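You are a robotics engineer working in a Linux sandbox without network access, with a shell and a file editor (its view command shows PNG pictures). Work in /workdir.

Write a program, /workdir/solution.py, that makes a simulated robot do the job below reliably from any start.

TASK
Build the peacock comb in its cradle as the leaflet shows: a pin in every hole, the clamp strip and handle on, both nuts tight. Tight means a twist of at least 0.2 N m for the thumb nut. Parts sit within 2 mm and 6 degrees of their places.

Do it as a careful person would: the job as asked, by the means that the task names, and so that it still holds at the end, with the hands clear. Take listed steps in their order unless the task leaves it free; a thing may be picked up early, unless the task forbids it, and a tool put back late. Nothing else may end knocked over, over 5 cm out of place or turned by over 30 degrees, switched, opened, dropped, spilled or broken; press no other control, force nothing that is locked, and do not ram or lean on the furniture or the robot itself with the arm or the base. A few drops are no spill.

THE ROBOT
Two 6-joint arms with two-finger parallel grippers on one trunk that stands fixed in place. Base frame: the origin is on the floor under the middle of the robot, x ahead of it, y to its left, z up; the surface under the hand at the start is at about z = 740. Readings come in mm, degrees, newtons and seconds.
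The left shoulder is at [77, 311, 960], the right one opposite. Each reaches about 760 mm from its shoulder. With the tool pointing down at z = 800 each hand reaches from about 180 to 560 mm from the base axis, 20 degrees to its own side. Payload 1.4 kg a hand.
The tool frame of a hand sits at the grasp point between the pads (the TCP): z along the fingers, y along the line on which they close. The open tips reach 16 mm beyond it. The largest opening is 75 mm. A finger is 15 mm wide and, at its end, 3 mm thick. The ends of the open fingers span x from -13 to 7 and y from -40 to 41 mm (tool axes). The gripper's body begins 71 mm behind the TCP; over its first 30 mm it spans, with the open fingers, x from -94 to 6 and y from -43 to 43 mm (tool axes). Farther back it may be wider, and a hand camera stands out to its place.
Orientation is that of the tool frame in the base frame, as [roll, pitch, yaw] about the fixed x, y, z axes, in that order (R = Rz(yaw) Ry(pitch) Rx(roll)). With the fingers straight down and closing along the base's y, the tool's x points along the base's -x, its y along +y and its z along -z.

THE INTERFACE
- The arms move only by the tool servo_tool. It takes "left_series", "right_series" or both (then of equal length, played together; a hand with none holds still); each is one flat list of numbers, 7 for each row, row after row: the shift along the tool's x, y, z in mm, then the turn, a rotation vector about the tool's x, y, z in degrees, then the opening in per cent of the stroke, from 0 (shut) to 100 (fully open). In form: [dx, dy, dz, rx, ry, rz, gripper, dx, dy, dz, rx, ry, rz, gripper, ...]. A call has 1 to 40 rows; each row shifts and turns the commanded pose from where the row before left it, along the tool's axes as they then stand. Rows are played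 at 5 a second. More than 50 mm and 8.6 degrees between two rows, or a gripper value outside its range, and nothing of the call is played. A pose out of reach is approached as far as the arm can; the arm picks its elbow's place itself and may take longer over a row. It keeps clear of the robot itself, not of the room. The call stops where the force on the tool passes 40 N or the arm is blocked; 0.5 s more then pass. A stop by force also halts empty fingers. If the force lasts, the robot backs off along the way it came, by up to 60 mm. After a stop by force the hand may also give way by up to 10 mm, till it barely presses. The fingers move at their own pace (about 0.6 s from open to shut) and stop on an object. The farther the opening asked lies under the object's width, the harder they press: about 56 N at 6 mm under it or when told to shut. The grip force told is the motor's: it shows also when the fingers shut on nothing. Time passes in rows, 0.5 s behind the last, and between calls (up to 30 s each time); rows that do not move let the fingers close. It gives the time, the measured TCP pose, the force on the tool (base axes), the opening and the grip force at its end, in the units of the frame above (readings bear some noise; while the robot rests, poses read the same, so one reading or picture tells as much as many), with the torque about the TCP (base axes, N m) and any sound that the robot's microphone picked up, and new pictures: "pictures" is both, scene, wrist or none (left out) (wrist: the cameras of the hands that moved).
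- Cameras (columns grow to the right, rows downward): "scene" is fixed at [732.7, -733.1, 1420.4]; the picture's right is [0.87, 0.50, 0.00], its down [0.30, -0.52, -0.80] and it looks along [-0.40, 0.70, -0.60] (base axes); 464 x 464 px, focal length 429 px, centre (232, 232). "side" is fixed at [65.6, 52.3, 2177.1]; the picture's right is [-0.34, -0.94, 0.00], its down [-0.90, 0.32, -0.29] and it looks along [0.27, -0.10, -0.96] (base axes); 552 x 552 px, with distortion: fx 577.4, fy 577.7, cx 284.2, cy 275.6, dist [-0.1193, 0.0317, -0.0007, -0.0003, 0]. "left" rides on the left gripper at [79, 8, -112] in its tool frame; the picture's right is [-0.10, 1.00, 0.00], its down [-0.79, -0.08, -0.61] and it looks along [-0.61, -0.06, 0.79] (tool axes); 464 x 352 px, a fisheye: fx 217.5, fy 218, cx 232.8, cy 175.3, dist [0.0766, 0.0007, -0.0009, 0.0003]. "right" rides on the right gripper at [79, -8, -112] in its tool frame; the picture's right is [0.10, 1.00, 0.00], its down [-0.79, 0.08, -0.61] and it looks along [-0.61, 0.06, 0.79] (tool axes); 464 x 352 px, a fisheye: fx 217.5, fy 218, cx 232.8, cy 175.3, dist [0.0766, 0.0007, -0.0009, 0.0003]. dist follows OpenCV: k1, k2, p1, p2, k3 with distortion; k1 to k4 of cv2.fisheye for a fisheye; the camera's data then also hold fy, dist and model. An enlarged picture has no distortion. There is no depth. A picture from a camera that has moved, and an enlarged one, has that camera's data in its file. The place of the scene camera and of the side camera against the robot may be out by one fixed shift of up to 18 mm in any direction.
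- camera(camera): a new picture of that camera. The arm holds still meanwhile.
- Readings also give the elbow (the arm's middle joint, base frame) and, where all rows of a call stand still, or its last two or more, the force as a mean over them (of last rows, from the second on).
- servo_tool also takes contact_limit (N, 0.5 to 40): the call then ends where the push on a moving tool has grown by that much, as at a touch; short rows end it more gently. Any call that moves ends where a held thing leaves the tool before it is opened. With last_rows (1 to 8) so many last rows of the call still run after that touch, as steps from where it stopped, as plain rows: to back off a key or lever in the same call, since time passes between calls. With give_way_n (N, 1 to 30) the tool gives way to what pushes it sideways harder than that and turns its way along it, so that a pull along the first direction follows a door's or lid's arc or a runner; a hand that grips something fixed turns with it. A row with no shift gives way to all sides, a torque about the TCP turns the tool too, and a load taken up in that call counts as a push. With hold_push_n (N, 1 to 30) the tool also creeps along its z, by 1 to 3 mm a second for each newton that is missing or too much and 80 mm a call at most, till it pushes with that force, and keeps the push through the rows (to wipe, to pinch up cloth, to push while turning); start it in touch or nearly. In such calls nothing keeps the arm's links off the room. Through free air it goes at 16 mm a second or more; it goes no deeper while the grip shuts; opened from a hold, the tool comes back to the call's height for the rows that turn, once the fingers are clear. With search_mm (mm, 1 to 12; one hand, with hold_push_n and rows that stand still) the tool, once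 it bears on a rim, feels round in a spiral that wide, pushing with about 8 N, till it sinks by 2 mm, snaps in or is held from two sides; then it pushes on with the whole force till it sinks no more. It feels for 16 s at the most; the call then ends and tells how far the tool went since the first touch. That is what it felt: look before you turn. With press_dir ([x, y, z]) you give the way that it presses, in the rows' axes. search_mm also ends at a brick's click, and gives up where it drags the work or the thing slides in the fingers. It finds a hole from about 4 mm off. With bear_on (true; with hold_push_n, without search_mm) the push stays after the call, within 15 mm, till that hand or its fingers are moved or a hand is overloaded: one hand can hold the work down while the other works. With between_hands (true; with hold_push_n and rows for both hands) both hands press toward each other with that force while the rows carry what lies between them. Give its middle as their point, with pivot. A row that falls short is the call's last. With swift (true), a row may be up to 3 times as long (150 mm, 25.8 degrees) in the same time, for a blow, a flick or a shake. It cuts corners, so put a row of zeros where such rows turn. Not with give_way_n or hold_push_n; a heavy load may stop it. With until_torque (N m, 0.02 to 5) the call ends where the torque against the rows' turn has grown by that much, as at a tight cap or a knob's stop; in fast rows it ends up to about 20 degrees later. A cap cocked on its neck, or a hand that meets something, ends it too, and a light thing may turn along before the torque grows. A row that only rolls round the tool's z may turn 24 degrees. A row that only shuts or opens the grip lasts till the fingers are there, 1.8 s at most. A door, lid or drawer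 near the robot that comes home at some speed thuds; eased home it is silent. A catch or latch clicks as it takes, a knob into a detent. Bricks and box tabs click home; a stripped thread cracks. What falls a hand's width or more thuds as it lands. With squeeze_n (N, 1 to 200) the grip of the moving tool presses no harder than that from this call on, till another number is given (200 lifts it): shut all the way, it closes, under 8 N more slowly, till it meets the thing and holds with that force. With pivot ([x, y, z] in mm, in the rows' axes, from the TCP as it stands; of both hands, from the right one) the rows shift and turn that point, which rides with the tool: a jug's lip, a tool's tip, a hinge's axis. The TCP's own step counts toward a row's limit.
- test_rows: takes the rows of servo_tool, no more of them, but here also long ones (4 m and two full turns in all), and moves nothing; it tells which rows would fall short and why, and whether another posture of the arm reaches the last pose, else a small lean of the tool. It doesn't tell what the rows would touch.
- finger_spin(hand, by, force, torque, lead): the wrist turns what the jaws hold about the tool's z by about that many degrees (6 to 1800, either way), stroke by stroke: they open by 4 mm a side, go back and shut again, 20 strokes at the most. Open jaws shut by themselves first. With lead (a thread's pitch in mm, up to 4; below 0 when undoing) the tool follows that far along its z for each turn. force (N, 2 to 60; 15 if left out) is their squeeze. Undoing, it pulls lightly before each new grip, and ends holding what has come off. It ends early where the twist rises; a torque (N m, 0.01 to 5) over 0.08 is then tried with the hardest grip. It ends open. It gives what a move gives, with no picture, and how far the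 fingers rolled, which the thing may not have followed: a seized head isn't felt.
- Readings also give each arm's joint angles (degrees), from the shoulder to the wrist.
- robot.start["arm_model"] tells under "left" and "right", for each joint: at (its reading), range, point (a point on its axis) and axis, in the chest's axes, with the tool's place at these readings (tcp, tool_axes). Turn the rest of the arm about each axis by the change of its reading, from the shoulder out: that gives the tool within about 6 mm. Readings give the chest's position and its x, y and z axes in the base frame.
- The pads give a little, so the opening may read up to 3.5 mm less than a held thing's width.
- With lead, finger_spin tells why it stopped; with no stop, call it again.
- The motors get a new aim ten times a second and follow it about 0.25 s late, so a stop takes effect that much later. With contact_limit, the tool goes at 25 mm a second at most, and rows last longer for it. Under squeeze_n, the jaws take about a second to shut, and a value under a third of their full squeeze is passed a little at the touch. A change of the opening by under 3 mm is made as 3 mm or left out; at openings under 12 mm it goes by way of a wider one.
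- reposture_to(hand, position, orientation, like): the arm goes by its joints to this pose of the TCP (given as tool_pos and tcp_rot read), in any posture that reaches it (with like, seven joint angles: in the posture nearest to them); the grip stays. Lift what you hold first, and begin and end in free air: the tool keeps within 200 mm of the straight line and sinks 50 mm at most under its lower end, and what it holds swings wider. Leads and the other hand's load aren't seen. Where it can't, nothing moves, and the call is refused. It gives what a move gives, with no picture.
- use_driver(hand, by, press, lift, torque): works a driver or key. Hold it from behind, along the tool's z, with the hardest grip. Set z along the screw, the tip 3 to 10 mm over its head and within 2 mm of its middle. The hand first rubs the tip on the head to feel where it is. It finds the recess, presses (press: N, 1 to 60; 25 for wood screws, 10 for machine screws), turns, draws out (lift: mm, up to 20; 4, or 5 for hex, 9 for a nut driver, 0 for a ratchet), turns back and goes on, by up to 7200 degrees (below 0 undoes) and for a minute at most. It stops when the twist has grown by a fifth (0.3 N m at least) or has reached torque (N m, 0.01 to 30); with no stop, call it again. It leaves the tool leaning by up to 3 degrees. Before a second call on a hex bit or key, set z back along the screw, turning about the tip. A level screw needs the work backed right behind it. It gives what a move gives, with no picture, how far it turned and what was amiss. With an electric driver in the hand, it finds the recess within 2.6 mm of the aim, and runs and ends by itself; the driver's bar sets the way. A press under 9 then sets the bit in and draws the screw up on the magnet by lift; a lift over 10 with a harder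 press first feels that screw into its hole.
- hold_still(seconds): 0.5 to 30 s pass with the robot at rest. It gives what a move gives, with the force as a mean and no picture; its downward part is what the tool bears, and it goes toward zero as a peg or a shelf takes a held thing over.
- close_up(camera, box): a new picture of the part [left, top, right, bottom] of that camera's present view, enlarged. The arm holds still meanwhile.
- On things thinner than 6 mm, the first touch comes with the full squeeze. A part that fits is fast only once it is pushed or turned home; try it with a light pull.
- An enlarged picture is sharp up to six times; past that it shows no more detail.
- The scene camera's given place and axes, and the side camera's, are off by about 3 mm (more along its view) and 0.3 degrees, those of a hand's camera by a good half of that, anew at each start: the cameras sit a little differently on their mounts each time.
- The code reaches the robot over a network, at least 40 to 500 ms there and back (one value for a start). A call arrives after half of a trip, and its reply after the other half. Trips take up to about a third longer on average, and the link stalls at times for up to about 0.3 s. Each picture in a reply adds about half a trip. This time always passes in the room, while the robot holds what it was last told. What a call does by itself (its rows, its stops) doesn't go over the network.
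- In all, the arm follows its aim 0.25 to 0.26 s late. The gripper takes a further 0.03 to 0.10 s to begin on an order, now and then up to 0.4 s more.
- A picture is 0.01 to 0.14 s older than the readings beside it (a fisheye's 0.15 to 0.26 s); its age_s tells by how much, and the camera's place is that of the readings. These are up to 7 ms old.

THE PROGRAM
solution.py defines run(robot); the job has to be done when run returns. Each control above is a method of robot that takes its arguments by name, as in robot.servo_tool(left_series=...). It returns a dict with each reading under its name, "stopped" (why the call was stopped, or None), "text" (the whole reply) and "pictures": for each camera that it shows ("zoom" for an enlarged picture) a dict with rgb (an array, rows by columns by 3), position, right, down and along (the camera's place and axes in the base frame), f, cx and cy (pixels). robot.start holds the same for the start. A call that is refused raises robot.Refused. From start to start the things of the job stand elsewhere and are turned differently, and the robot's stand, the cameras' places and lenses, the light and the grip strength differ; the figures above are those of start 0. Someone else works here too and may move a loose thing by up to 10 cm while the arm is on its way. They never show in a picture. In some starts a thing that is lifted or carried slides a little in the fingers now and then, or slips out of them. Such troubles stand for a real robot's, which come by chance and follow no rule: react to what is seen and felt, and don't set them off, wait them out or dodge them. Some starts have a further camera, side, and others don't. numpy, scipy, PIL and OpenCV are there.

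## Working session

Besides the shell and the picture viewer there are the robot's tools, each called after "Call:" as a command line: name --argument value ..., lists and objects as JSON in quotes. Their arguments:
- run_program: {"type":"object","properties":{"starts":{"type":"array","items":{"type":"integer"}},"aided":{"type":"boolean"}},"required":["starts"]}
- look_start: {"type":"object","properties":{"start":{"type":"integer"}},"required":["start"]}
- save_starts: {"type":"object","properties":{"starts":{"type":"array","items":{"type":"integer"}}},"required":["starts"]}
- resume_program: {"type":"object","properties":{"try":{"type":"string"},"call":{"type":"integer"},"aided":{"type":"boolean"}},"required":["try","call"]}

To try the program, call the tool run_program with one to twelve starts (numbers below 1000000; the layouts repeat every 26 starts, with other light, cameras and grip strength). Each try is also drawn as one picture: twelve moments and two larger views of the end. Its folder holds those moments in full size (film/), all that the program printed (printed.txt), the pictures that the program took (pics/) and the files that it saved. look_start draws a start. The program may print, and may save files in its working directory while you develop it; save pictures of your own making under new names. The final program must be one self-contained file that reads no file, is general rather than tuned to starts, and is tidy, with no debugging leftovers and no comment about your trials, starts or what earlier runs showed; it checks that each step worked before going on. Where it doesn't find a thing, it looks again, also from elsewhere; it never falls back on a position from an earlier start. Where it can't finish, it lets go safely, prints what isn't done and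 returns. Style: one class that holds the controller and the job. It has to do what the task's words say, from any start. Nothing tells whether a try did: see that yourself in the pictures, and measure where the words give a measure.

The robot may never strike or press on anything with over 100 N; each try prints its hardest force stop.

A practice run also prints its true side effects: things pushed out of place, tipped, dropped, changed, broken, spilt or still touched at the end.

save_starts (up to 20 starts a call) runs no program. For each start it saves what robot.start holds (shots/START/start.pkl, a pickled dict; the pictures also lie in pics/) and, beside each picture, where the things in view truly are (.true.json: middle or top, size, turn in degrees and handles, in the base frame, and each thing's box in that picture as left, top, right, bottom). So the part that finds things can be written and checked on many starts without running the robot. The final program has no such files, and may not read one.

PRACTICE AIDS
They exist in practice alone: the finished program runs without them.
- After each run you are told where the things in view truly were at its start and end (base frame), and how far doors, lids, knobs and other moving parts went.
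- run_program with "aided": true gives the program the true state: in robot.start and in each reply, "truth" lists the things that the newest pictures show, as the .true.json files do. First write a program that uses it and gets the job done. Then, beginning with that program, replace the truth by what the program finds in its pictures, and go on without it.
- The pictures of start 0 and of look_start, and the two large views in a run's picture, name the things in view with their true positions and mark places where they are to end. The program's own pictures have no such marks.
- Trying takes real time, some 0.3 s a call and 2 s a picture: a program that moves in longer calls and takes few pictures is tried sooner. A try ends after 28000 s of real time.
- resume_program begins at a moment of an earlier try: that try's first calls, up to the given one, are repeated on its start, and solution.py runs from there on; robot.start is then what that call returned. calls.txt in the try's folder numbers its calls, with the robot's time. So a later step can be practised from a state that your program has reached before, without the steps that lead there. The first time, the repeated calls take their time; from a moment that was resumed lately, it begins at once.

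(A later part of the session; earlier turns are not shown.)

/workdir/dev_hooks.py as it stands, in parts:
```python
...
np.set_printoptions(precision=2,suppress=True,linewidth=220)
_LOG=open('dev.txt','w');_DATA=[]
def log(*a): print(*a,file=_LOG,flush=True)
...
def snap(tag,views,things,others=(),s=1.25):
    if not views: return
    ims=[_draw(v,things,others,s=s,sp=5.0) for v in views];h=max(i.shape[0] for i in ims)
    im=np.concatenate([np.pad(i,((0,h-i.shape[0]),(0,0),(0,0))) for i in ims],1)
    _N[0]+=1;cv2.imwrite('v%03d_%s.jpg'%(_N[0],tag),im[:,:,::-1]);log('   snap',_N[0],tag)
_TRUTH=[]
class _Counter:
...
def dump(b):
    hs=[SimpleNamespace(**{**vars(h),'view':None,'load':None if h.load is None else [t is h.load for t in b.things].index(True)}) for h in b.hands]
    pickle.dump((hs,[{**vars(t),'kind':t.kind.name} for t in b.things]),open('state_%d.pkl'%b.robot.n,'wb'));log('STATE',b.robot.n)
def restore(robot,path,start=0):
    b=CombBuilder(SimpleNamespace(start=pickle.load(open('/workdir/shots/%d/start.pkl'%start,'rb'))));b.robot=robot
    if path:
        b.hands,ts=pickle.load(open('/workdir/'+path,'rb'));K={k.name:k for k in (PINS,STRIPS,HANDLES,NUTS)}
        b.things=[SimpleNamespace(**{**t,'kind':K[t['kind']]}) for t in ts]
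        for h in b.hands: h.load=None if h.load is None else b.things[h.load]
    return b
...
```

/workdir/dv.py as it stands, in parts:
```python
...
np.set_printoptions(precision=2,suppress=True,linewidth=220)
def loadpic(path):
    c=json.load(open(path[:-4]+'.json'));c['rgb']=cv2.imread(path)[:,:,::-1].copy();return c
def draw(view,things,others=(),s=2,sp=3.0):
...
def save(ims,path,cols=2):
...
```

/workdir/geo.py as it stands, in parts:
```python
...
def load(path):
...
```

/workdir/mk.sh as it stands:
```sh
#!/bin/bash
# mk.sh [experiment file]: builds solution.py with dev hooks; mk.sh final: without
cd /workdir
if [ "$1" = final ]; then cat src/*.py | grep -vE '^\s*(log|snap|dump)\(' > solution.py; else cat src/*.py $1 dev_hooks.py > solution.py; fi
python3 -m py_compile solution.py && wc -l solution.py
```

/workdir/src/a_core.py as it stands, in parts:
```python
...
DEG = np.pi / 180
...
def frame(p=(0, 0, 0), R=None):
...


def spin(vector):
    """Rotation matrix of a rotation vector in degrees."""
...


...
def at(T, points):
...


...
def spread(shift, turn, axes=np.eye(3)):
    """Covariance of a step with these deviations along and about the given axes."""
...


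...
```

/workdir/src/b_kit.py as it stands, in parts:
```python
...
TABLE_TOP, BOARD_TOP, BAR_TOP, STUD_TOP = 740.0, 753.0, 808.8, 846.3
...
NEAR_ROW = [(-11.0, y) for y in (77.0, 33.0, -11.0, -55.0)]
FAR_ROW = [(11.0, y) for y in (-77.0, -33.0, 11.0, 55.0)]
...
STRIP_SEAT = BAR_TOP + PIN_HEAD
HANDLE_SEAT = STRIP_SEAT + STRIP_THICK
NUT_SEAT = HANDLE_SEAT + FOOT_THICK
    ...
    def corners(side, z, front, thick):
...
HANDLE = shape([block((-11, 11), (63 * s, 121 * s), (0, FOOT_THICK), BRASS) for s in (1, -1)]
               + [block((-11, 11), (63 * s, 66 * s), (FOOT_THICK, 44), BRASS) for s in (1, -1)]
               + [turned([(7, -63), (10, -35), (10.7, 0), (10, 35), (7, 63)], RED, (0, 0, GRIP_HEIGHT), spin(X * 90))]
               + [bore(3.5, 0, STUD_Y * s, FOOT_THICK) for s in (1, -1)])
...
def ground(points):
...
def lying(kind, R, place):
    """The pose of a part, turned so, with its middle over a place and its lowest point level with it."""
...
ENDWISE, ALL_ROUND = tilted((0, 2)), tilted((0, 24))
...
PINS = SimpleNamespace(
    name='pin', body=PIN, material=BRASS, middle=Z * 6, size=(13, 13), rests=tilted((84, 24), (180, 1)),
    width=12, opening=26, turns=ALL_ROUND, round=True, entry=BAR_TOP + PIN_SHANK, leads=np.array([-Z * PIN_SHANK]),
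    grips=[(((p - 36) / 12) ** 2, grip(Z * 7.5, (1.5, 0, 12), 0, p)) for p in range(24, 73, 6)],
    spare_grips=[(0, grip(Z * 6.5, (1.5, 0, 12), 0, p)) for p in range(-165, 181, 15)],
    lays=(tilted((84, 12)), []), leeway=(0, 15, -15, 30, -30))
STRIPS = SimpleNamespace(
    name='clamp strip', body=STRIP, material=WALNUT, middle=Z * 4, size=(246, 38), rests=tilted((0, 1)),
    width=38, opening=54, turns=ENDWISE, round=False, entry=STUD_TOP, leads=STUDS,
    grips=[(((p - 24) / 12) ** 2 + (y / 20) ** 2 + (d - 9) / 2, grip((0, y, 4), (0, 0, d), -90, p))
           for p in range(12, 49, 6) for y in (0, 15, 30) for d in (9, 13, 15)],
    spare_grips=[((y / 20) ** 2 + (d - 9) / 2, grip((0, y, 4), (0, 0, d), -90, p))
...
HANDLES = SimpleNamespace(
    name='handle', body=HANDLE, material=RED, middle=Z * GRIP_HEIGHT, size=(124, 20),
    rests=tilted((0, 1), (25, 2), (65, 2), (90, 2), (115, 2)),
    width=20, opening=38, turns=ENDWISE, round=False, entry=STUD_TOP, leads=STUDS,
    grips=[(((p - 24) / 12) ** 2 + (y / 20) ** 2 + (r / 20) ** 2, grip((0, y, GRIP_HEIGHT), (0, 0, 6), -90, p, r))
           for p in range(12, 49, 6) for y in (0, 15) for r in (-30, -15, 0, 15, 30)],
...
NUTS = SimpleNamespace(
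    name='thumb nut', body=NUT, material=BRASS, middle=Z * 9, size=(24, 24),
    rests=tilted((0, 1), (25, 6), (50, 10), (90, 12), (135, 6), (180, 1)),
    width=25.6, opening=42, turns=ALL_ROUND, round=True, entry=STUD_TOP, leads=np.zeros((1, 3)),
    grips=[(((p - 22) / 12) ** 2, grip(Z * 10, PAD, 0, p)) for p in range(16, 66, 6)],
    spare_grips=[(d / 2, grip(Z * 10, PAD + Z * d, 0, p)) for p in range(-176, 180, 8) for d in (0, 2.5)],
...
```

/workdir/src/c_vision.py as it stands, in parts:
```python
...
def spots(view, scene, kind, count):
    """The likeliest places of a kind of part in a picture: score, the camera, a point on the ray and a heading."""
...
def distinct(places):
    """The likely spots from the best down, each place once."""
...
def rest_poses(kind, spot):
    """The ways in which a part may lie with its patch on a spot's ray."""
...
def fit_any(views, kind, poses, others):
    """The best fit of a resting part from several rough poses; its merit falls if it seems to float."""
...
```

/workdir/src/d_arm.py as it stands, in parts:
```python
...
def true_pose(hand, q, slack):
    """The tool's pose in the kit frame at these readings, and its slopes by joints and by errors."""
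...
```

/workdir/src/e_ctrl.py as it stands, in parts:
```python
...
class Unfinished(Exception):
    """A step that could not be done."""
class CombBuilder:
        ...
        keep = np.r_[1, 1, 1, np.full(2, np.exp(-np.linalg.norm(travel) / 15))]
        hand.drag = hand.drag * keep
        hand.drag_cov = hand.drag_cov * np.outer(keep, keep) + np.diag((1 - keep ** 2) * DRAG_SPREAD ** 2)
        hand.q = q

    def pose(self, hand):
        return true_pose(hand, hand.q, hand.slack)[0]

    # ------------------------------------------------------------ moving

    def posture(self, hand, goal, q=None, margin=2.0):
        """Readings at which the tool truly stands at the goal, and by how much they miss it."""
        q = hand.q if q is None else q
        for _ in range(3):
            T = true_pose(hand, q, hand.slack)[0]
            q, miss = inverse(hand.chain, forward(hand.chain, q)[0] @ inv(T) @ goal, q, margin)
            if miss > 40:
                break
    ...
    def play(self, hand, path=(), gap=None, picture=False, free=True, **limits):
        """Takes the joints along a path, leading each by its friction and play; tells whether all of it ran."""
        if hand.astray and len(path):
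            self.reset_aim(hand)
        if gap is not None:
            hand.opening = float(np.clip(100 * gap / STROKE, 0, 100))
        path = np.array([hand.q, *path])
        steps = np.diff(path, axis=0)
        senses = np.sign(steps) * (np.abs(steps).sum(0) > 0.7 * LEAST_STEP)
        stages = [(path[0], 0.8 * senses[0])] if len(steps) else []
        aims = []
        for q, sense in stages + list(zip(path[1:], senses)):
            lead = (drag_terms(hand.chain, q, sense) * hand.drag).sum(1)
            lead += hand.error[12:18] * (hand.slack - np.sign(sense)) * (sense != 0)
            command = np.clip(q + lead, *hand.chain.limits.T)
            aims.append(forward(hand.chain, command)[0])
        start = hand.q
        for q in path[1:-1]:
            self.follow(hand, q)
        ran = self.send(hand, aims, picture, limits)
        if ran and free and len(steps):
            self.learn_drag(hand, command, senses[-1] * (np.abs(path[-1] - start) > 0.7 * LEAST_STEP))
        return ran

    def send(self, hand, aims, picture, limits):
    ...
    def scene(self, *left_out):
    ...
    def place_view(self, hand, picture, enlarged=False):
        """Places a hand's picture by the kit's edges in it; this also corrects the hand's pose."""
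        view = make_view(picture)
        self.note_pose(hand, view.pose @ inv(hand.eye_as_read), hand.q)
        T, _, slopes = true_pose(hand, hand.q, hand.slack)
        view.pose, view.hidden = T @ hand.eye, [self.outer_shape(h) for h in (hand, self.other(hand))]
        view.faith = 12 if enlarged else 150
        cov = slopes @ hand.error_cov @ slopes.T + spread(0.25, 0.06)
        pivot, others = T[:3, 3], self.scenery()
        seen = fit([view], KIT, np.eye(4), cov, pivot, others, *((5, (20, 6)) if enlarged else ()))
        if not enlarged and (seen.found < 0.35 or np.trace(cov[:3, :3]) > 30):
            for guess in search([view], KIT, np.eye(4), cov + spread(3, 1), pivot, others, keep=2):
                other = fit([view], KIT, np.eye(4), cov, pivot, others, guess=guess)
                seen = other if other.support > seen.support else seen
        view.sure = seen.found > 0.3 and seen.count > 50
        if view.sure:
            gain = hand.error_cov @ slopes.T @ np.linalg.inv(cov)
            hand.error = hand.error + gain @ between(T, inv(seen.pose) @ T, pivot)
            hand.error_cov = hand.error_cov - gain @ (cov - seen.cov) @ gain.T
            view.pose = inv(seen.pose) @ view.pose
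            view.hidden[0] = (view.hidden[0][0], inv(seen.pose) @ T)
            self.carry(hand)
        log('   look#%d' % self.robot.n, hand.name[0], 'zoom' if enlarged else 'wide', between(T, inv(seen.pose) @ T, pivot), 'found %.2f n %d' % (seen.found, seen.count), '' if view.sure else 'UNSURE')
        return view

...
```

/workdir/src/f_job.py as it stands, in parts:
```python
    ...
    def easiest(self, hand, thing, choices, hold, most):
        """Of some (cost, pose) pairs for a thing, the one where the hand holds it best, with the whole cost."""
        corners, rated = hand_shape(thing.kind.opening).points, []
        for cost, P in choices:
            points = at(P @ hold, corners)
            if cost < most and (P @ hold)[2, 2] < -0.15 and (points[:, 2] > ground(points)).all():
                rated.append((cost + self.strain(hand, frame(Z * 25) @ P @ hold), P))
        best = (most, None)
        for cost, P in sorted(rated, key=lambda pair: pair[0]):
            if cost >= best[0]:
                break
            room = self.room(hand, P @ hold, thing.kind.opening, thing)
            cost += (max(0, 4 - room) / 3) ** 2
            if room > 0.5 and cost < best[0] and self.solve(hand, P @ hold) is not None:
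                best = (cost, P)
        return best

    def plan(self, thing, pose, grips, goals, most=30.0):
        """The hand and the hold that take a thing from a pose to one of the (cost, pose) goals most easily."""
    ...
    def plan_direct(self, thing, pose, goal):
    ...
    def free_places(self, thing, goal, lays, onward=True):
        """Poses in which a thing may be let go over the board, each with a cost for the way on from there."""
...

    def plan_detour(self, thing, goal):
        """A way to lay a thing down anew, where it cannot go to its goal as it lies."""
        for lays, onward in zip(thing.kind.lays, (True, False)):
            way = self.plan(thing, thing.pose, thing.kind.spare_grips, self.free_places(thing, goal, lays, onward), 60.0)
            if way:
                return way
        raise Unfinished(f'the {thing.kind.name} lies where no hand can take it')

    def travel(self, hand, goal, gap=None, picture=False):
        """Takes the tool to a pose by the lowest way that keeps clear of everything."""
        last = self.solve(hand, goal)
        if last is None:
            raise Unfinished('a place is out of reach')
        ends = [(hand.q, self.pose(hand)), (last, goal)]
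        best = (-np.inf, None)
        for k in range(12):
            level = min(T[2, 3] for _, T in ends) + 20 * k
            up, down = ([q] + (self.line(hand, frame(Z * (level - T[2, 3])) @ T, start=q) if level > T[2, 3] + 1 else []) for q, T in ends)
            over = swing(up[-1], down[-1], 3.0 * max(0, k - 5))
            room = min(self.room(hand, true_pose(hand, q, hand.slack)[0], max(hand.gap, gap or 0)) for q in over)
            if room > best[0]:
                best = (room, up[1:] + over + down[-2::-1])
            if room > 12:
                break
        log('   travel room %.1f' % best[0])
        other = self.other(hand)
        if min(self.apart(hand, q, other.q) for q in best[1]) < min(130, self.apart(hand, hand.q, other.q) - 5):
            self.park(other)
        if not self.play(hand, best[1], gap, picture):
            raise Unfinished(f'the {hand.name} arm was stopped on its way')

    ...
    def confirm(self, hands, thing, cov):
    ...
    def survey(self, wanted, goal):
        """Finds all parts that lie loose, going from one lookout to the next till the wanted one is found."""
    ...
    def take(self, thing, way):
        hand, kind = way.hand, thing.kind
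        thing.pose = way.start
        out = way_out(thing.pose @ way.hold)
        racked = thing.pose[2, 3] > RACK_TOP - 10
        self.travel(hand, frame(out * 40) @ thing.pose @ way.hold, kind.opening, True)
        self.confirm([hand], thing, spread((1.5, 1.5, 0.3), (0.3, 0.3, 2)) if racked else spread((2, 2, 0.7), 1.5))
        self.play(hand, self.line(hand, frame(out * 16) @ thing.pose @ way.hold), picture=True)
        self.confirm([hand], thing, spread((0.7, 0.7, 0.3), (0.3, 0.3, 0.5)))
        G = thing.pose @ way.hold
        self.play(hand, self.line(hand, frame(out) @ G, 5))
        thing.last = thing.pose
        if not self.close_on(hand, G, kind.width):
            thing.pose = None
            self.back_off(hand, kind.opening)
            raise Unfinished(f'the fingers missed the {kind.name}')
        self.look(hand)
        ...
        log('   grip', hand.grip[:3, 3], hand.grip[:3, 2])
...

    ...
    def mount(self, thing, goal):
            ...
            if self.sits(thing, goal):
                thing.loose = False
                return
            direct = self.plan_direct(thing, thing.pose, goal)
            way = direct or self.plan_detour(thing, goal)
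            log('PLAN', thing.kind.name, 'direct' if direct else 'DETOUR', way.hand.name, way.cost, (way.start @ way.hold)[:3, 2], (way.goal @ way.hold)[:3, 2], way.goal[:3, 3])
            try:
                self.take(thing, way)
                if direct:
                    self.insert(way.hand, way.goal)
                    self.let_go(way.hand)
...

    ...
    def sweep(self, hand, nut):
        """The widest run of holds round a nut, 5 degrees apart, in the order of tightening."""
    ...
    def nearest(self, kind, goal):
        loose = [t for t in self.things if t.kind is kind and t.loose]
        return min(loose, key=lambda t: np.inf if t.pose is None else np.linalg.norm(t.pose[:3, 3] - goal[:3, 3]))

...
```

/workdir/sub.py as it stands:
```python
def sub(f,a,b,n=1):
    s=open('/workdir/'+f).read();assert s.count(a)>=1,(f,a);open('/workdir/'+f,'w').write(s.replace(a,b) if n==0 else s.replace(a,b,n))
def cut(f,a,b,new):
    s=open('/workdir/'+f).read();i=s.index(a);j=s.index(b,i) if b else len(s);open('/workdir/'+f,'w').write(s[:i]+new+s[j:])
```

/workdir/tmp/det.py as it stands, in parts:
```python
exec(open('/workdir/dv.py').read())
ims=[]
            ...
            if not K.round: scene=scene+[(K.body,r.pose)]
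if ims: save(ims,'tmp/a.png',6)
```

```bash
cd /workdir; cat > tmp/plan.py <<'E'
import json,pickle,glob,time,sys
exec(''.join(open(f).read() for f in sorted(glob.glob('/workdir/src/*.py'))))
np.set_printoptions(precision=2,suppress=True,linewidth=220)
log=print
def snap(*a): pass
def setup(s):
    st=pickle.load(open('/workdir/shots/%d/start.pkl'%s,'rb'));b=CombBuilder(SimpleNamespace(start=st))
    tr={}
    for f in glob.glob('/workdir/shots/%d/pics/*true.json'%s):
        j=json.load(open(f))
        for t in (j if isinstance(j,list) else j['things']): tr[(t['name'],tuple(t['centre']))]=t
    y0=[t for t in tr.values() if t['name']=='clamp strip'][0]['centre'][1]-200
    for h in b.hands: h.to_kit=frame((-511,-y0,0))
    b.things[0].pose=frame((-105,200,761));k=2
    for t in tr.values():
        c=np.array(t['centre'])-(511,y0,0)
        if t['name']=='comb handle':
            R=spin(Z*(t['yaw']+90))@spin(Y*t['tilt']*(t['tilt']>10)*SG);b.things[1].pose=frame(c-R@(Z*22),R)
        if t['name']=='thumb nut':
            R=spin(-Y*t['tilt']);b.things[k].pose=frame(c-R@(Z*7.5),R);k+=1
    return b,y0
SG=1
def show(tag,w,t0):
    if not w: print('  ',tag,'NONE','%.1fs'%(time.time()-t0));return
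    print('  ',tag,w.hand.name,'%.1f'%w.cost,'pick',(w.start@w.hold)[:3,2],'put',(w.goal@w.hold)[:3,2],'at',w.goal[:3,3].round(),w.goal[:3,2],'%.1fs'%(time.time()-t0))
if __name__=='__main__':
  for s in map(int,sys.argv[2:]):
    b,y0=setup(s);print('START',s,y0)
    for hole in NEAR_ROW+FAR_ROW:
        g=frame((*hole,BAR_TOP));t=b.nearest(PINS,g)
        if 'p' in sys.argv[1]:
            t0=time.time();show('pin %d'%t.pose[1,3],b.plan_direct(t,t.pose,g),t0)
        t.pose=g;t.loose=False
    for K,g in ((STRIPS,frame(Z*STRIP_SEAT)),(HANDLES,frame(Z*HANDLE_SEAT)),(NUTS,frame((0,108,838))),(NUTS,frame((0,-108,838)))):
        t=b.nearest(K,g)
        if t.pose is None: print('  missing',K.name);continue
        if K.name[0] in sys.argv[1]:
          for k in range(3):
            t0=time.time();w=b.plan_direct(t,t.pose,g);show('%s %s tilt %.0f'%(K.name,t.pose[:2,3].round(),np.arccos(t.pose[2,2])/DEG),w,t0)
            if w: break
            t0=time.time()
            try: w=b.plan_detour(t,g)
            except Unfinished as e: print('   FAIL',e,time.time()-t0);break
            show('  detour',w,t0)
            P=w.goal
            if P[2,2]>0.85: R=spin(Z*np.arctan2(-P[0,1],P[1,1])/DEG);t.pose=lying(K,R,np.r_[at(P,K.middle)[:2],753])
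            else: t.pose=P
        t.pose=g;t.loose=False
        if K is NUTS and 's' in sys.argv[1]:
            t.pose=frame(g[:3,3]*(1,1,0)+Z*NUT_SEAT);t0=time.time();b.sweep(b.hands[int(g[1,3]<0)],t);print('   %.1fs'%(time.time()-t0))
E
(python3 tmp/plan.py pchts 5 3 > tmp/o1.txt 2>&1 &  python3 tmp/plan.py pchts 9 1 > tmp/o2.txt 2>&1; wait); cat tmp/o1.txt tmp/o2.txt
```

```text
START 5 -70.0
   pin 200 left 0.9 pick [ 0.57 -0.15 -0.81] put [ 0.51 -0.29 -0.81] at [-11.  77. 809.] [0. 0. 1.] 1.5s
   pin 242 left 0.9 pick [ 0.57 -0.15 -0.81] put [ 0.51 -0.29 -0.81] at [-11.  33. 809.] [0. 0. 1.] 1.4s
   pin -200 right 0.9 pick [ 0.59  0.   -0.81] put [ 0.51  0.29 -0.81] at [-11. -11. 809.] [0. 0. 1.] 1.3s
   pin -242 right 0.9 pick [ 0.59  0.   -0.81] put [ 0.57  0.15 -0.81] at [-11. -55. 809.] [0. 0. 1.] 1.3s
   pin -284 right 0.9 pick [ 0.59  0.   -0.81] put [ 0.57  0.15 -0.81] at [ 11. -77. 809.] [0. 0. 1.] 1.3s
   pin -326 right 0.9 pick [ 0.57 -0.15 -0.81] put [ 0.51  0.29 -0.81] at [ 11. -33. 809.] [0. 0. 1.] 1.4s
   pin 284 left 1.2 pick [ 0.65 -0.17 -0.74] put [ 0.47 -0.47 -0.74] at [ 11.  11. 809.] [0. 0. 1.] 2.0s
   pin 326 left 0.9 pick [ 0.59  0.   -0.81] put [ 0.51 -0.29 -0.81] at [ 11.  55. 809.] [0. 0. 1.] 1.3s
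   clamp strip [-105.  200.] tilt 0 right 2.8 pick [-0.    0.59 -0.81] put [-0.    0.59 -0.81] at [  0.   0. 821.] [0. 0. 1.] 0.7s
   handle [-175. -221.] tilt 0 right 1.9 pick [ 0.36  0.31 -0.88] put [ 0.24  0.41 -0.88] at [  0.   0. 829.] [0. 0. 1.] 0.8s
   thumb nut [-42. 188.] tilt 0 left 0.3 pick [ 0.41 -0.23 -0.88] put [ 0.41 -0.23 -0.88] at [  0. 108. 838.] [0. 0. 1.] 1.3s
SWEEP left 3.5510895936131943 23 [ 0.43  0.2  -0.88]
   1.5s
   thumb nut [-188.  133.] tilt 90 NONE 0.1s
     detour right 2.3 pick [ 0.77  0.   -0.64] put [-0.   -0.64 -0.77] at [-105. -180.  754.] [0. 0. 1.] 14.7s
   thumb nut [-105. -180.] tilt 0 right 0.0 pick [ 0.36  0.1  -0.93] put [ 0.36  0.1  -0.93] at [   0. -108.  838.] [0. 0. 1.] 0.4s
SWEEP right 6.00647192398683 27 [ 0.06  0.37 -0.93]
   1.3s
START 3 30.0
   pin 200 left 0.9 pick [ 0.57 -0.15 -0.81] put [ 0.51 -0.29 -0.81] at [-11.  77. 809.] [0. 0. 1.] 1.2s
   pin 242 left 0.9 pick [ 0.59  0.   -0.81] put [ 0.51 -0.29 -0.81] at [-11.  33. 809.] [0. 0. 1.] 1.2s
   pin -200 right 0.9 pick [ 0.57  0.15 -0.81] put [ 0.51  0.29 -0.81] at [-11. -11. 809.] [0. 0. 1.] 1.3s
   pin -242 right 0.9 pick [ 0.57  0.15 -0.81] put [ 0.51  0.29 -0.81] at [-11. -55. 809.] [0. 0. 1.] 1.3s
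   pin -284 right 0.9 pick [ 0.59  0.   -0.81] put [ 0.57  0.15 -0.81] at [ 11. -77. 809.] [0. 0. 1.] 1.3s
   pin -326 right 0.9 pick [ 0.59  0.   -0.81] put [ 0.51  0.29 -0.81] at [ 11. -33. 809.] [0. 0. 1.] 1.3s
   pin 284 left 0.9 pick [ 0.59  0.   -0.81] put [ 0.51 -0.29 -0.81] at [ 11.  11. 809.] [0. 0. 1.] 1.2s
   pin 326 left 0.9 pick [ 0.59  0.   -0.81] put [ 0.51 -0.29 -0.81] at [ 11.  55. 809.] [0. 0. 1.] 1.2s
   clamp strip [-105.  200.] tilt 0 left 4.1 pick [ 0.   -0.5  -0.87] put [ 0.   -0.5  -0.87] at [  0.   0. 821.] [0. 0. 1.] 1.1s
   handle [ -75. -355.] tilt 0 right 3.2 pick [-0.22 -0.5  -0.84] put [ 0.22  0.5  -0.84] at [  0.   0. 829.] [0. 0. 1.] 1.4s
   thumb nut [-163.  230.] tilt 0 left 0.0 pick [ 0.36 -0.1  -0.93] put [ 0.36 -0.1  -0.93] at [  0. 108. 838.] [0. 0. 1.] 0.4s
SWEEP left 5.825226045300605 27 [ 0.26  0.27 -0.93]
   1.3s
   thumb nut [-174. -154.] tilt 0 right 0.3 pick [ 0.32  0.19 -0.93] put [ 0.32  0.19 -0.93] at [   0. -108.  838.] [0. 0. 1.] 1.0s
SWEEP right 4.713004694277569 27 [-0.01  0.47 -0.88]
   1.4s
START 9 80.0
   pin 200 left 0.9 pick [ 0.59  0.   -0.81] put [ 0.57 -0.15 -0.81] at [-11.  77. 809.] [0. 0. 1.] 1.2s
   pin 242 left 0.9 pick [ 0.59  0.   -0.81] put [ 0.51 -0.29 -0.81] at [-11.  33. 809.] [0. 0. 1.] 1.2s
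   pin -200 right 1.0 pick [ 0.57  0.15 -0.81] put [ 0.42  0.42 -0.81] at [-11. -11. 809.] [0. 0. 1.] 2.2s
   pin -242 right 0.9 pick [ 0.57  0.15 -0.81] put [ 0.51  0.29 -0.81] at [-11. -55. 809.] [0. 0. 1.] 1.4s
   pin -284 right 1.0 pick [ 0.57  0.15 -0.81] put [ 0.57  0.15 -0.81] at [ 11. -77. 809.] [0. 0. 1.] 1.4s
   pin -326 right 1.2 pick [ 0.59  0.   -0.81] put [ 0.51  0.29 -0.81] at [ 11. -33. 809.] [0. 0. 1.] 2.0s
   pin 284 left 0.9 pick [ 0.57  0.15 -0.81] put [ 0.51 -0.29 -0.81] at [ 11.  11. 809.] [0. 0. 1.] 1.3s
   pin 326 left 0.9 pick [ 0.57  0.15 -0.81] put [ 0.57 -0.15 -0.81] at [ 11.  55. 809.] [0. 0. 1.] 1.3s
   clamp strip [-105.  200.] tilt 0 left 3.2 pick [ 0.   -0.5  -0.87] put [ 0.   -0.5  -0.87] at [  0.   0. 821.] [0. 0. 1.] 0.7s
   handle [ -66. -315.] tilt 0 right 4.0 pick [ 0.43  0.43 -0.79] put [ 0.46  0.41 -0.79] at [  0.   0. 829.] [0. 0. 1.] 2.0s
   thumb nut [-175.  234.] tilt 0 left 0.0 pick [ 0.37  0.   -0.93] put [ 0.36 -0.1  -0.93] at [  0. 108. 838.] [0. 0. 1.] 0.4s
SWEEP left 6.014648447149448 27 [ 0.24  0.29 -0.93]
   1.3s
   thumb nut [-194.   -1.] tilt 0 right 1.0 pick [ 0.47  0.   -0.88] put [ 0.41  0.23 -0.88] at [   0. -108.  838.] [0. 0. 1.] 1.2s
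SWEEP right 3.2156627384310807 19 [ 0.11  0.46 -0.88]
   1.8s
START 1 -20.0
   pin 200 left 0.9 pick [ 0.57 -0.15 -0.81] put [ 0.51 -0.29 -0.81] at [-11.  77. 809.] [0. 0. 1.] 1.3s
   pin 242 left 0.9 pick [ 0.57 -0.15 -0.81] put [ 0.51 -0.29 -0.81] at [-11.  33. 809.] [0. 0. 1.] 1.3s
   pin -200 right 0.9 pick [ 0.57  0.15 -0.81] put [ 0.51  0.29 -0.81] at [-11. -11. 809.] [0. 0. 1.] 1.4s
   pin -242 right 0.9 pick [ 0.59  0.   -0.81] put [ 0.51  0.29 -0.81] at [-11. -55. 809.] [0. 0. 1.] 1.3s
   pin -284 right 0.9 pick [ 0.59  0.   -0.81] put [ 0.57  0.15 -0.81] at [ 11. -77. 809.] [0. 0. 1.] 1.3s
   pin -326 right 0.9 pick [ 0.59  0.   -0.81] put [ 0.51  0.29 -0.81] at [ 11. -33. 809.] [0. 0. 1.] 1.4s
   pin 284 left 0.9 pick [ 0.59  0.   -0.81] put [ 0.51 -0.29 -0.81] at [ 11.  11. 809.] [0. 0. 1.] 1.3s
   pin 326 left 0.9 pick [ 0.59  0.   -0.81] put [ 0.51 -0.29 -0.81] at [ 11.  55. 809.] [0. 0. 1.] 1.3s
   clamp strip [-105.  200.] tilt 0 right 4.6 pick [-0.    0.67 -0.74] put [-0.    0.67 -0.74] at [  0.   0. 821.] [0. 0. 1.] 1.6s
   handle [ -64. -449.] tilt 118 NONE 0.0s
   FAIL the handle lies where no hand can take it 16.953966856002808
   thumb nut [-175.  222.] tilt 0 left 0.2 pick [ 0.36 -0.1  -0.93] put [ 0.32 -0.19 -0.93] at [  0. 108. 838.] [0. 0. 1.] 0.4s
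SWEEP left 4.9370691708639995 27 [ 0.36  0.3  -0.88]
   1.3s
   thumb nut [ -16. -183.] tilt 0 right 0.2 pick [ 0.36 -0.1  -0.93] put [ 0.36  0.1  -0.93] at [   0. -108.  838.] [0. 0. 1.] 0.4s
SWEEP right 5.709626636547516 27 [ 0.03  0.37 -0.93]
   1.2s
```

```bash
cd /workdir; python3 - <<'E'
from sub import *
sub('src/f_job.py',"(points[:, 2] > ground(points)).all():","(points[:, 2] - ground(points) > 0.15 * (14 - corners[:, 2])).all():")
E
cat > tmp/h1.py <<'E'
__name__='x';exec(open('/workdir/tmp/plan.py').read())
src=open('/workdir/dv.py').read();exec(src[src.index('def loadpic'):])
b,y0=setup(1);b.things[1].pose=None
views,zooms=survey(1);scene=b.scene()
S=distinct([p for v in views for p in spots(v,scene,HANDLES,2)]);print([(round(p.score,2),p.point.round()) for p in S])
vs=[z[2] for z in zooms if z[0]['name']=='comb handle'][0]
for v in vs: v.faith=25
r=fit_any(vs,HANDLES,rest_poses(HANDLES,S[0]),scene);print(r.pose,r.merit);pickle.dump(r.pose,open('tmp/h1.pkl','wb'))
save([draw(v,[(HANDLE,r.pose)],scene,1.3,5) for v in vs],'tmp/a.png')
t=b.things[1];t.pose=r.pose
for (c,hold),h in product(HANDLES.spare_grips,b.hands[1:]):
    cost,P=b.easiest(h,t,[(0,t.pose@frame(R=R)) for R in ENDWISE],hold,60)
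    if P is not None: print(c,'%.1f'%cost,(P@hold)[:3,2],(P@hold)[:3,0],hold[:3,2])
E
python3 tmp/h1.py
```

```text
[(np.float64(0.96), array([ -45., -447.,  748.])), (np.float64(0.34), array([-117., -438.,  748.]))]
[[   0.07    0.99   -0.13  -58.13]
 [   0.45   -0.15   -0.88 -411.06]
 [  -0.89    0.01   -0.46  769.9 ]
 [   0.      0.      0.      1.  ]] 0.46753877569714203
0.16000000000000003 7.7 [-0.18  0.15 -0.97] [-0.97  0.12  0.2 ] [-0.92  0.21  0.33]
1.4100000000000001 7.3 [-0.18  0.15 -0.97] [-0.97  0.12  0.2 ] [-0.92  0.21  0.33]
0.16000000000000003 4.0 [-0.21 -0.02 -0.98] [-0.97  0.16  0.2 ] [-0.85  0.21  0.49]
1.4100000000000001 4.0 [-0.21 -0.02 -0.98] [-0.97  0.16  0.2 ] [-0.85  0.21  0.49]
1.4100000000000001 2.7 [-0.23 -0.18 -0.95] [-0.96  0.19  0.2 ] [-0.75  0.21  0.63]
1.4100000000000001 3.5 [-0.26 -0.34 -0.9 ] [-0.96  0.22  0.19] [-0.63  0.21  0.75]
1.25 3.6 [ 0.07  0.45 -0.89] [-0.99  0.15 -0.01] [-1.  0. -0.]
1.25 0.8 [ 0.05  0.29 -0.96] [-0.99  0.15 -0.01] [-0.98  0.    0.17]
0.0 0.7 [ 0.02  0.12 -0.99] [-0.99  0.15 -0.01] [-0.94  0.    0.34]
1.25 0.2 [ 0.02  0.12 -0.99] [-0.99  0.15 -0.01] [-0.94  0.    0.34]
0.0 0.1 [-0.   -0.05 -1.  ] [-0.99  0.15 -0.01] [-0.87  0.    0.5 ]
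1.25 0.0 [-0.   -0.05 -1.  ] [-0.99  0.15 -0.01] [-0.87  0.    0.5 ]
1.25 0.1 [-0.03 -0.22 -0.98] [-0.99  0.15 -0.01] [-0.77  0.    0.64]
1.25 0.7 [-0.05 -0.38 -0.92] [-0.99  0.15 -0.01] [-0.64  0.    0.77]
1.5 0.5 [ 0.3   0.24 -0.92] [-0.94  0.22 -0.25] [-0.95 -0.26  0.17]
0.25 1.2 [ 0.28  0.08 -0.96] [-0.95  0.17 -0.26] [-0.91 -0.26  0.33]
1.5 0.1 [ 0.28  0.08 -0.96] [-0.95  0.17 -0.26] [-0.91 -0.26  0.33]
0.25 0.4 [ 0.25 -0.09 -0.96] [-0.96  0.13 -0.26] [-0.84 -0.26  0.48]
1.5 0.0 [ 0.25 -0.09 -0.96] [-0.96  0.13 -0.26] [-0.84 -0.26  0.48]
1.5 0.1 [ 0.23 -0.25 -0.94] [-0.96  0.09 -0.26] [-0.74 -0.26  0.62]
1.5 1.3 [ 0.21 -0.41 -0.89] [-0.97  0.04 -0.24] [-0.62 -0.26  0.74]
2.25 0.9 [ 0.54  0.18 -0.82] [-0.83  0.27 -0.48] [-0.85 -0.5   0.15]
1.0 1.4 [ 0.51  0.03 -0.86] [-0.84  0.19 -0.5 ] [-0.81 -0.5   0.3 ]
2.25 0.1 [ 0.51  0.03 -0.86] [-0.84  0.19 -0.5 ] [-0.81 -0.5   0.3 ]
1.0 0.5 [ 0.49 -0.12 -0.86] [-0.86  0.1  -0.5 ] [-0.75 -0.5   0.43]
2.25 0.0 [ 0.49 -0.12 -0.86] [-0.86  0.1  -0.5 ] [-0.75 -0.5   0.43]
2.25 0.1 [ 0.47 -0.26 -0.84] [-0.87  0.02 -0.49] [-0.66 -0.5   0.56]
```

View /workdir/tmp/a.png

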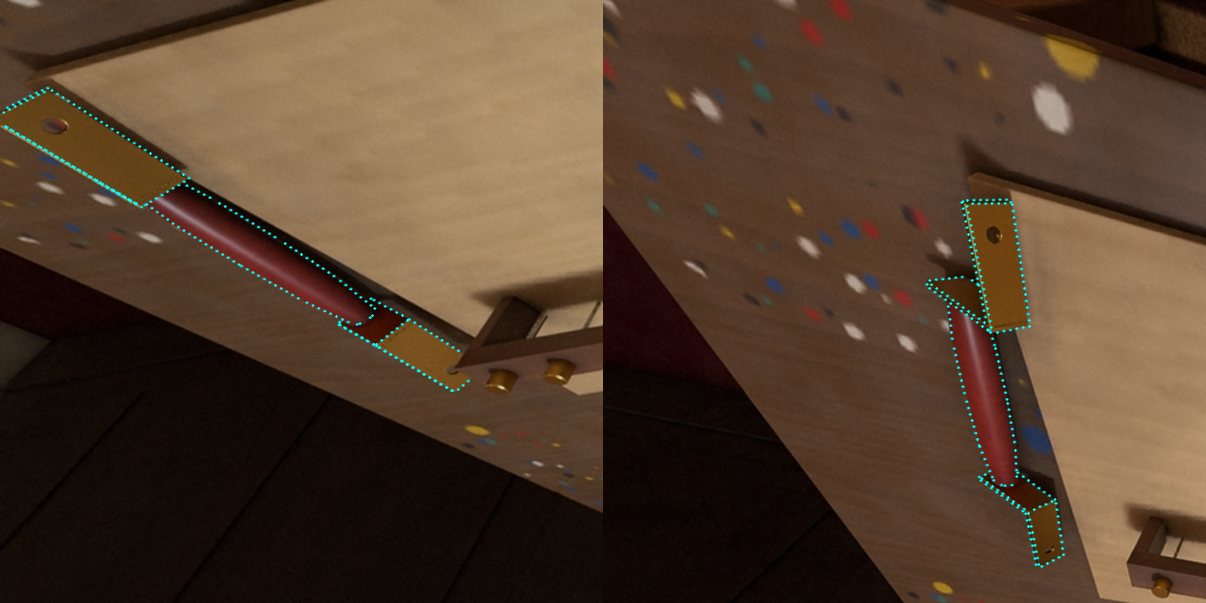

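```bash
cd /workdir; python3 - <<'E'
from sub import *
sub('tmp/plan.py',"    return b,y0","    if s==1: b.things[1].pose=pickle.load(open('/workdir/tmp/h1.pkl','rb'))\n    return b,y0")
E
(python3 tmp/plan.py ht 1 4 5 8 > tmp/o1.txt 2>&1 &  python3 tmp/plan.py ht 12 15 13 2 6 7 10 11 14 > tmp/o2.txt 2>&1; wait); cat tmp/o1.txt tmp/o2.txt
```

```text
START 1 -20.0
   handle [ -58. -411.] tilt 117 NONE 0.0s
     detour right 9.3 pick [ 0.07  0.45 -0.89] put [ 0.98 -0.   -0.21] at [-112.    0.  756.] [ 0.21 -0.    0.98] 17.7s
   handle [-105.    0.] tilt 0 right 1.5 pick [ 0.24  0.41 -0.88] put [ 0.24  0.41 -0.88] at [  0.   0. 829.] [0. 0. 1.] 0.8s
   thumb nut [-175.  222.] tilt 0 left 0.2 pick [ 0.36 -0.1  -0.93] put [ 0.32 -0.19 -0.93] at [  0. 108. 838.] [0. 0. 1.] 0.4s
   thumb nut [ -16. -183.] tilt 0 right 0.2 pick [ 0.36 -0.1  -0.93] put [ 0.36  0.1  -0.93] at [   0. -108.  838.] [0. 0. 1.] 0.4s
START 4 -20.0
   handle [-105. -200.] tilt 0 right 2.1 pick [ 0.24  0.41 -0.88] put [ 0.24  0.41 -0.88] at [  0.   0. 829.] [0. 0. 1.] 0.9s
   thumb nut [ -45. -105.] tilt 0 left 2.7 pick [ 0.56 -0.32 -0.77] put [ 0.56 -0.32 -0.77] at [  0. 108. 838.] [0. 0. 1.] 2.1s
   thumb nut [-184.  -99.] tilt 53 left 8.6 pick [ 0.14 -0.19 -0.97] put [ 0.69 -0.19 -0.69] at [   0. -108.  838.] [0. 0. 1.] 1.4s
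START 5 -70.0
   handle [-175. -221.] tilt 0 right 1.9 pick [ 0.36  0.31 -0.88] put [ 0.24  0.41 -0.88] at [  0.   0. 829.] [0. 0. 1.] 0.8s
   thumb nut [-42. 188.] tilt 0 left 0.3 pick [ 0.41 -0.23 -0.88] put [ 0.41 -0.23 -0.88] at [  0. 108. 838.] [0. 0. 1.] 1.2s
   thumb nut [-188.  133.] tilt 90 NONE 0.1s
     detour left 2.9 pick [ 0.67  0.   -0.74] put [ 0.56  0.32 -0.77] at [-106.   89.  755.] [0.12 0.07 0.99] 10.5s
   thumb nut [-105.   90.] tilt 0 right 0.0 pick [ 0.26  0.26 -0.93] put [ 0.36  0.1  -0.93] at [   0. -108.  838.] [0. 0. 1.] 0.5s
START 8 30.0
   handle [-124. -316.] tilt 0 right 2.2 pick [ 0.48  0.26 -0.84] put [ 0.22  0.5  -0.84] at [  0.   0. 829.] [0. 0. 1.] 1.0s
   thumb nut [-45. -59.] tilt 0 left 1.4 pick [ 0.56  0.   -0.83] put [ 0.54 -0.14 -0.83] at [  0. 108. 838.] [0. 0. 1.] 1.5s
   thumb nut [-185.  -22.] tilt 48 left 7.6 pick [ 0.25 -0.14 -0.96] put [ 0.4  -0.4  -0.83] at [   0. -108.  838.] [0. 0. 1.] 1.1s
/workdir/tmp/plan.py:40: RuntimeWarning: invalid value encountered in arccos
  t0=time.time();w=b.plan_direct(t,t.pose,g);show('%s %s tilt %.0f'%(K.name,t.pose[:2,3].round(),np.arccos(t.pose[2,2])/DEG),w,t0)
START 12 -70.0
   handle [-154.  -97.] tilt 0 right 2.2 pick [ 0.17  0.36 -0.92] put [ 0.25  0.31 -0.92] at [  0.   0. 829.] [0. 0. 1.] 1.0s
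   thumb nut [-190.  148.] tilt 20 left 1.9 pick [ 0.67  0.   -0.74] put [ 0.32 -0.19 -0.93] at [  0. 108. 838.] [0. 0. 1.] 1.0s
   thumb nut [ -62. -144.] tilt 0 right 0.0 pick [ 0.36  0.1  -0.93] put [ 0.36  0.1  -0.93] at [   0. -108.  838.] [0. 0. 1.] 0.4s
START 15 30.0
   handle [-140. -300.] tilt nan right 2.7 pick [ 0.35  0.42 -0.84] put [ 0.22  0.5  -0.84] at [  0.   0. 829.] [0. 0. 1.] 1.3s
   thumb nut [ -55. -142.] tilt 0 left 1.3 pick [ 0.48 -0.28 -0.83] put [ 0.54 -0.14 -0.83] at [  0. 108. 838.] [0. 0. 1.] 2.1s
   thumb nut [-188.  -83.] tilt 90 left 10.3 pick [ 0.62  0.   -0.79] put [ 0.76 -0.2  -0.62] at [   0. -108.  838.] [0. 0. 1.] 0.2s
START 13 30.0
   handle [-130. -250.] tilt 0 right 3.0 pick [ 0.21  0.51 -0.84] put [ 0.22  0.5  -0.84] at [  0.   0. 829.] [0. 0. 1.] 1.4s
   thumb nut [-194.   -1.] tilt 0 left 0.4 pick [ 0.37  0.   -0.93] put [ 0.36 -0.1  -0.93] at [  0. 108. 838.] [0. 0. 1.] 0.2s
   thumb nut [ -47. -169.] tilt 0 right 0.3 pick [ 0.36  0.1  -0.93] put [ 0.32  0.19 -0.93] at [   0. -108.  838.] [0. 0. 1.] 0.9s
START 2 30.0
   handle [ -75. -235.] tilt nan right 2.5 pick [ 0.32  0.44 -0.84] put [ 0.22  0.5  -0.84] at [  0.   0. 829.] [0. 0. 1.] 1.2s
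   thumb nut [-49. -55.] tilt 0 left 1.2 pick [ 0.54 -0.14 -0.83] put [ 0.54 -0.14 -0.83] at [  0. 108. 838.] [0. 0. 1.] 1.4s
   thumb nut [-151. -147.] tilt 0 right 0.3 pick [ 0.32  0.19 -0.93] put [ 0.32  0.19 -0.93] at [   0. -108.  838.] [0. 0. 1.] 1.0s
START 6 30.0
   handle [-158. -192.] tilt 0 left 1.5 pick [ 0.08 -0.46 -0.88] put [ 0.24 -0.41 -0.88] at [  0.   0. 829.] [0. 0. 1.] 0.7s
   thumb nut [-24. 201.] tilt 0 left 0.0 pick [ 0.36 -0.1  -0.93] put [ 0.36 -0.1  -0.93] at [  0. 108. 838.] [0. 0. 1.] 0.3s
   thumb nut [-175.   27.] tilt 0 right 0.3 pick [ 0.26  0.26 -0.93] put [ 0.32  0.19 -0.93] at [   0. -108.  838.] [0. 0. 1.] 1.1s
START 7 30.0
   handle [ -54. -229.] tilt 0 right 2.9 pick [ 0.21  0.51 -0.84] put [ 0.22  0.5  -0.84] at [  0.   0. 829.] [0. 0. 1.] 1.4s
   thumb nut [-105.   12.] tilt 0 left 0.0 pick [ 0.32 -0.19 -0.93] put [ 0.36 -0.1  -0.93] at [  0. 108. 838.] [0. 0. 1.] 0.5s
   thumb nut [-150. -236.] tilt 0 right 0.3 pick [ 0.36  0.1  -0.93] put [ 0.32  0.19 -0.93] at [   0. -108.  838.] [0. 0. 1.] 1.1s
START 10 80.0
   handle [-136. -244.] tilt nan left 1.7 pick [ 0.41 -0.36 -0.84] put [ 0.22 -0.5  -0.84] at [  0.   0. 829.] [0. 0. 1.] 0.9s
   thumb nut [-164.   98.] tilt 0 left 0.0 pick [ 0.32 -0.19 -0.93] put [ 0.36 -0.1  -0.93] at [  0. 108. 838.] [0. 0. 1.] 0.3s
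   thumb nut [ -18. -295.] tilt 0 right 0.4 pick [ 0.45  0.12 -0.88] put [ 0.41  0.23 -0.88] at [   0. -108.  838.] [0. 0. 1.] 1.2s
START 11 30.0
   handle [-163. -283.] tilt nan right 3.2 pick [-0.08 -0.54 -0.84] put [ 0.22  0.5  -0.84] at [  0.   0. 829.] [0. 0. 1.] 1.5s
   thumb nut [-43. 201.] tilt 0 left 0.0 pick [ 0.36 -0.1  -0.93] put [ 0.36 -0.1  -0.93] at [  0. 108. 838.] [0. 0. 1.] 0.4s
   thumb nut [ -56. -238.] tilt 0 right 0.3 pick [ 0.36  0.1  -0.93] put [ 0.32  0.19 -0.93] at [   0. -108.  838.] [0. 0. 1.] 0.9s
START 14 -70.0
   handle [-152. -257.] tilt 0 right 2.4 pick [-0.24 -0.41 -0.88] put [ 0.24  0.41 -0.88] at [  0.   0. 829.] [0. 0. 1.] 1.0s
   thumb nut [-159.   95.] tilt 0 left 0.3 pick [ 0.33 -0.33 -0.88] put [ 0.41 -0.23 -0.88] at [  0. 108. 838.] [0. 0. 1.] 1.6s
   thumb nut [-104. -168.] tilt 0 right 0.0 pick [ 0.36  0.1  -0.93] put [ 0.36  0.1  -0.93] at [   0. -108.  838.] [0. 0. 1.] 0.4s
```

```bash
cd /workdir; python3 - <<'E'
from sub import *
sub('src/f_job.py','''            direct = self.plan_direct(thing, thing.pose, goal)
            way = direct or self.plan_detour(thing, goal)
            log(''','''            way = direct = self.plan_direct(thing, thing.pose, goal)
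            if direct is None or direct.cost > 5:
                way = self.plan_detour(thing, goal, direct.cost - 3 if direct else 60) or direct
            if way is None:
                raise Unfinished(f'the {thing.kind.name} lies where no hand can take it')
            log(''')
sub('src/f_job.py',"'direct' if direct else 'DETOUR'","'direct' if way is direct else 'DETOUR'")
sub('src/f_job.py',"                if direct:\n","                if way is direct:\n")
cut('src/f_job.py','    def plan_detour(','    def travel(','''    def plan_detour(self, thing, goal, most):
        """A way to lay a thing down anew, where it cannot well go to its goal as it lies."""
        kind = thing.kind
        way = self.plan(thing, thing.pose, kind.spare_grips, self.free_places(thing, goal, kind.lays[0]), most)
        return way or self.plan(thing, thing.pose, kind.spare_grips, self.free_places(thing, goal, kind.lays[1], False), most - 30)

''')
sub('src/f_job.py',"np.linalg.norm(t.pose[:3, 3] - goal[:3, 3]))","abs(t.pose[1, 3] - goal[1, 3]))")
sub('src/f_job.py',"spread((1.5, 1.5, 0.3), (0.3, 0.3, 2)) if racked else spread((2, 2, 0.7), 1.5))","self.doubt(hand) + (spread((1, 1, 0.3), 0.3) if racked else spread((1.5, 1.5, 0.5), 1.5)))")
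sub('src/f_job.py',"self.confirm([hand], thing, spread((0.7, 0.7, 0.3), (0.3, 0.3, 0.5)))","self.confirm([hand], thing, spread((0.7, 0.7, 0.4), 0.4))")
sub('src/e_ctrl.py','''    # ------------------------------------------------------------ moving
''','''    def doubt(self, hand):
        """The covariance of the tool's pose."""
        slopes = true_pose(hand, hand.q, hand.slack)[2]
        return slopes @ hand.error_cov @ slopes.T

    # ------------------------------------------------------------ moving
''')
sub('src/e_ctrl.py','cov = slopes @ hand.error_cov @ slopes.T + spread(0.25, 0.06)','cov = self.doubt(hand) + spread(0.25, 0.06)')
sub('dev_hooks.py',"""            return r
        return f""","""            tr=r.get('truth')
            if tr and k!='close_up':
                tr=tr.get('things',[]) if isinstance(tr,dict) else tr;_DATA.append(dict(kind='truth',n=s.n,things=tr))
                for t in tr:
                    old=_LAST.get(t['name'],[])
                    if t['name'] in _NAMES and old and min(np.linalg.norm(np.array(t['centre'])-o) for o in old)>12 and t['centre'][2]<785: log('      MOVED',t['name'],t['centre'],t['yaw'],t['tilt'])
                    _LAST.setdefault(t['name'],[]).append(np.array(t['centre']))
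            return r
        return f""")
sub('dev_hooks.py',"_TRUTH=[]","_TRUTH=[];_LAST={};_NAMES=('comb pin','clamp strip','comb handle','thumb nut')")
sub('dev_hooks.py',"tag),im[:,:,::-1])","tag.replace(' ','_')),im[:,:,::-1])")
sub('dev_hooks.py',"'load':None if h.load is None else [t is h.load for t in b.things].index(True)})","'load':None if h.load is None else [t is h.load for t in b.things].index(True),'nut':None if h.nut is None else [t is h.nut for t in b.things].index(True)})")
sub('dev_hooks.py',"h.load=None if h.load is None else b.things[h.load]","h.load=None if h.load is None else b.things[h.load];h.nut=None if h.nut is None else b.things[h.nut]")
sub('dev_hooks.py',"log('STATE',b.robot.n)","log('STATE',b.robot.n,'cpu %.0f real %.0f'%(time.process_time(),time.time()-_T0))")
sub('dev_hooks.py',"_LOG=open(","_T0=time.time();_LOG=open(")
sub('src/f_job.py',"                thing.loose = False\n","                thing.loose = False\n                dump(self)\n")
E
./mk.sh
```

```text
1534 solution.py
```

Call:
run_program --starts '[0,5]' --aided true

```text
start 0: the program ran to its end; ended at 1594 s after 697 calls; force stops 0; side effects: none; picture: runs/025_start0/film.png
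truly, at the start (base frame, mm): comb pin middle [531.0, 180.0, 788.0], turned -90.0 degrees; comb pin middle [531.0, 222.0, 788.0], turned -90.0 degrees; comb pin middle [531.0, 264.0, 788.0], turned -90.0 degrees; comb pin middle [531.0, 306.0, 788.0], turned -90.0 degrees; comb pin middle [531.0, -220.0, 788.0], turned -90.0 degrees; comb pin middle [531.0, -262.0, 788.0], turned -90.0 degrees; comb pin middle [531.0, -304.0, 788.0], turned -90.0 degrees; comb pin middle [531.0, -346.0, 788.0], turned -90.0 degrees; clamp strip middle [406.0, 180.0, 765.0], turned -90.0 degrees; comb handle middle [406.0, -220.0, 775.0], turned -90.0 degrees; thumb nut middle [428.0, -66.0, 760.0], turned 125.0 degrees; thumb nut middle [456.0, -192.0, 760.0], turned -65.0 degrees
truly, at the end (base frame, mm): comb pin middle [501.0, 56.0, 790.0], turned -105.0 degrees; comb pin middle [500.0, 12.0, 790.0], turned -106.0 degrees; comb pin middle [522.0, -10.0, 790.0], turned -120.0 degrees; comb pin middle [523.0, 34.0, 790.0], turned -121.0 degrees; comb pin middle [500.0, -32.0, 790.0], turned -76.0 degrees; comb pin middle [499.0, -75.0, 790.0], turned -61.0 degrees; comb pin middle [522.0, -54.0, 790.0], turned -61.0 degrees; clamp strip middle [511.0, -20.0, 825.0], turned -90.0 degrees; comb handle middle [511.0, -20.0, 851.0], turned -90.0 degrees; thumb nut middle [512.0, 88.0, 839.0], turned 61.0 degrees; thumb nut middle [510.0, -128.0, 839.0], turned -137.0 degrees
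The comb is built and both nuts are tight.

start 5: the program ran to its end; ended at 812 s after 372 calls; force stops 0; side effects: none; picture: runs/025_start5/film.png
truly, at the start (base frame, mm): comb pin middle [531.0, 130.0, 788.0], turned -90.0 degrees; comb pin middle [531.0, 172.0, 788.0], turned -90.0 degrees; comb pin middle [531.0, 214.0, 788.0], turned -90.0 degrees; comb pin middle [531.0, 256.0, 788.0], turned -90.0 degrees; comb pin middle [531.0, -270.0, 788.0], turned -90.0 degrees; comb pin middle [531.0, -312.0, 788.0], turned -90.0 degrees; comb pin middle [531.0, -354.0, 788.0], turned -90.0 degrees; comb pin middle [531.0, -396.0, 788.0], turned -90.0 degrees; clamp strip middle [406.0, 130.0, 765.0], turned -90.0 degrees; comb handle middle [336.0, -291.0, 770.0], turned -109.0 degrees; thumb nut middle [315.0, 63.0, 753.0], turned 90.0 degrees; thumb nut middle [469.0, 118.0, 760.0], turned -108.0 degrees; comb bar middle [511.0, -70.0, 821.0], turned -90.0 degrees; kit board middle [481.0, -70.0, 773.0], turned -90.0 degrees
truly, at the end (base frame, mm): comb pin middle [500.0, 7.0, 790.0], turned -105.0 degrees; comb pin middle [500.0, -37.0, 790.0], turned -105.0 degrees; comb pin middle [522.0, -59.0, 790.0], turned -120.0 degrees; comb pin middle [521.0, -15.0, 790.0], turned -120.0 degrees; comb pin middle [499.0, -81.0, 790.0], turned -61.0 degrees; comb pin middle [499.0, -125.0, 790.0], turned -75.0 degrees; comb pin middle [521.0, -147.0, 790.0], turned -61.0 degrees; comb pin middle [522.0, -103.0, 790.0], turned -60.0 degrees; clamp strip middle [511.0, -70.0, 825.0], turned -90.0 degrees; comb handle middle [510.0, -70.0, 851.0], turned -90.0 degrees; thumb nut middle [315.0, 63.0, 753.0], turned 90.0 degrees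; thumb nut middle [469.0, 118.0, 760.0], turned -108.0 degrees
Not done: the thumb nuts, tightening the nuts (the left arm was stopped on its way).
```

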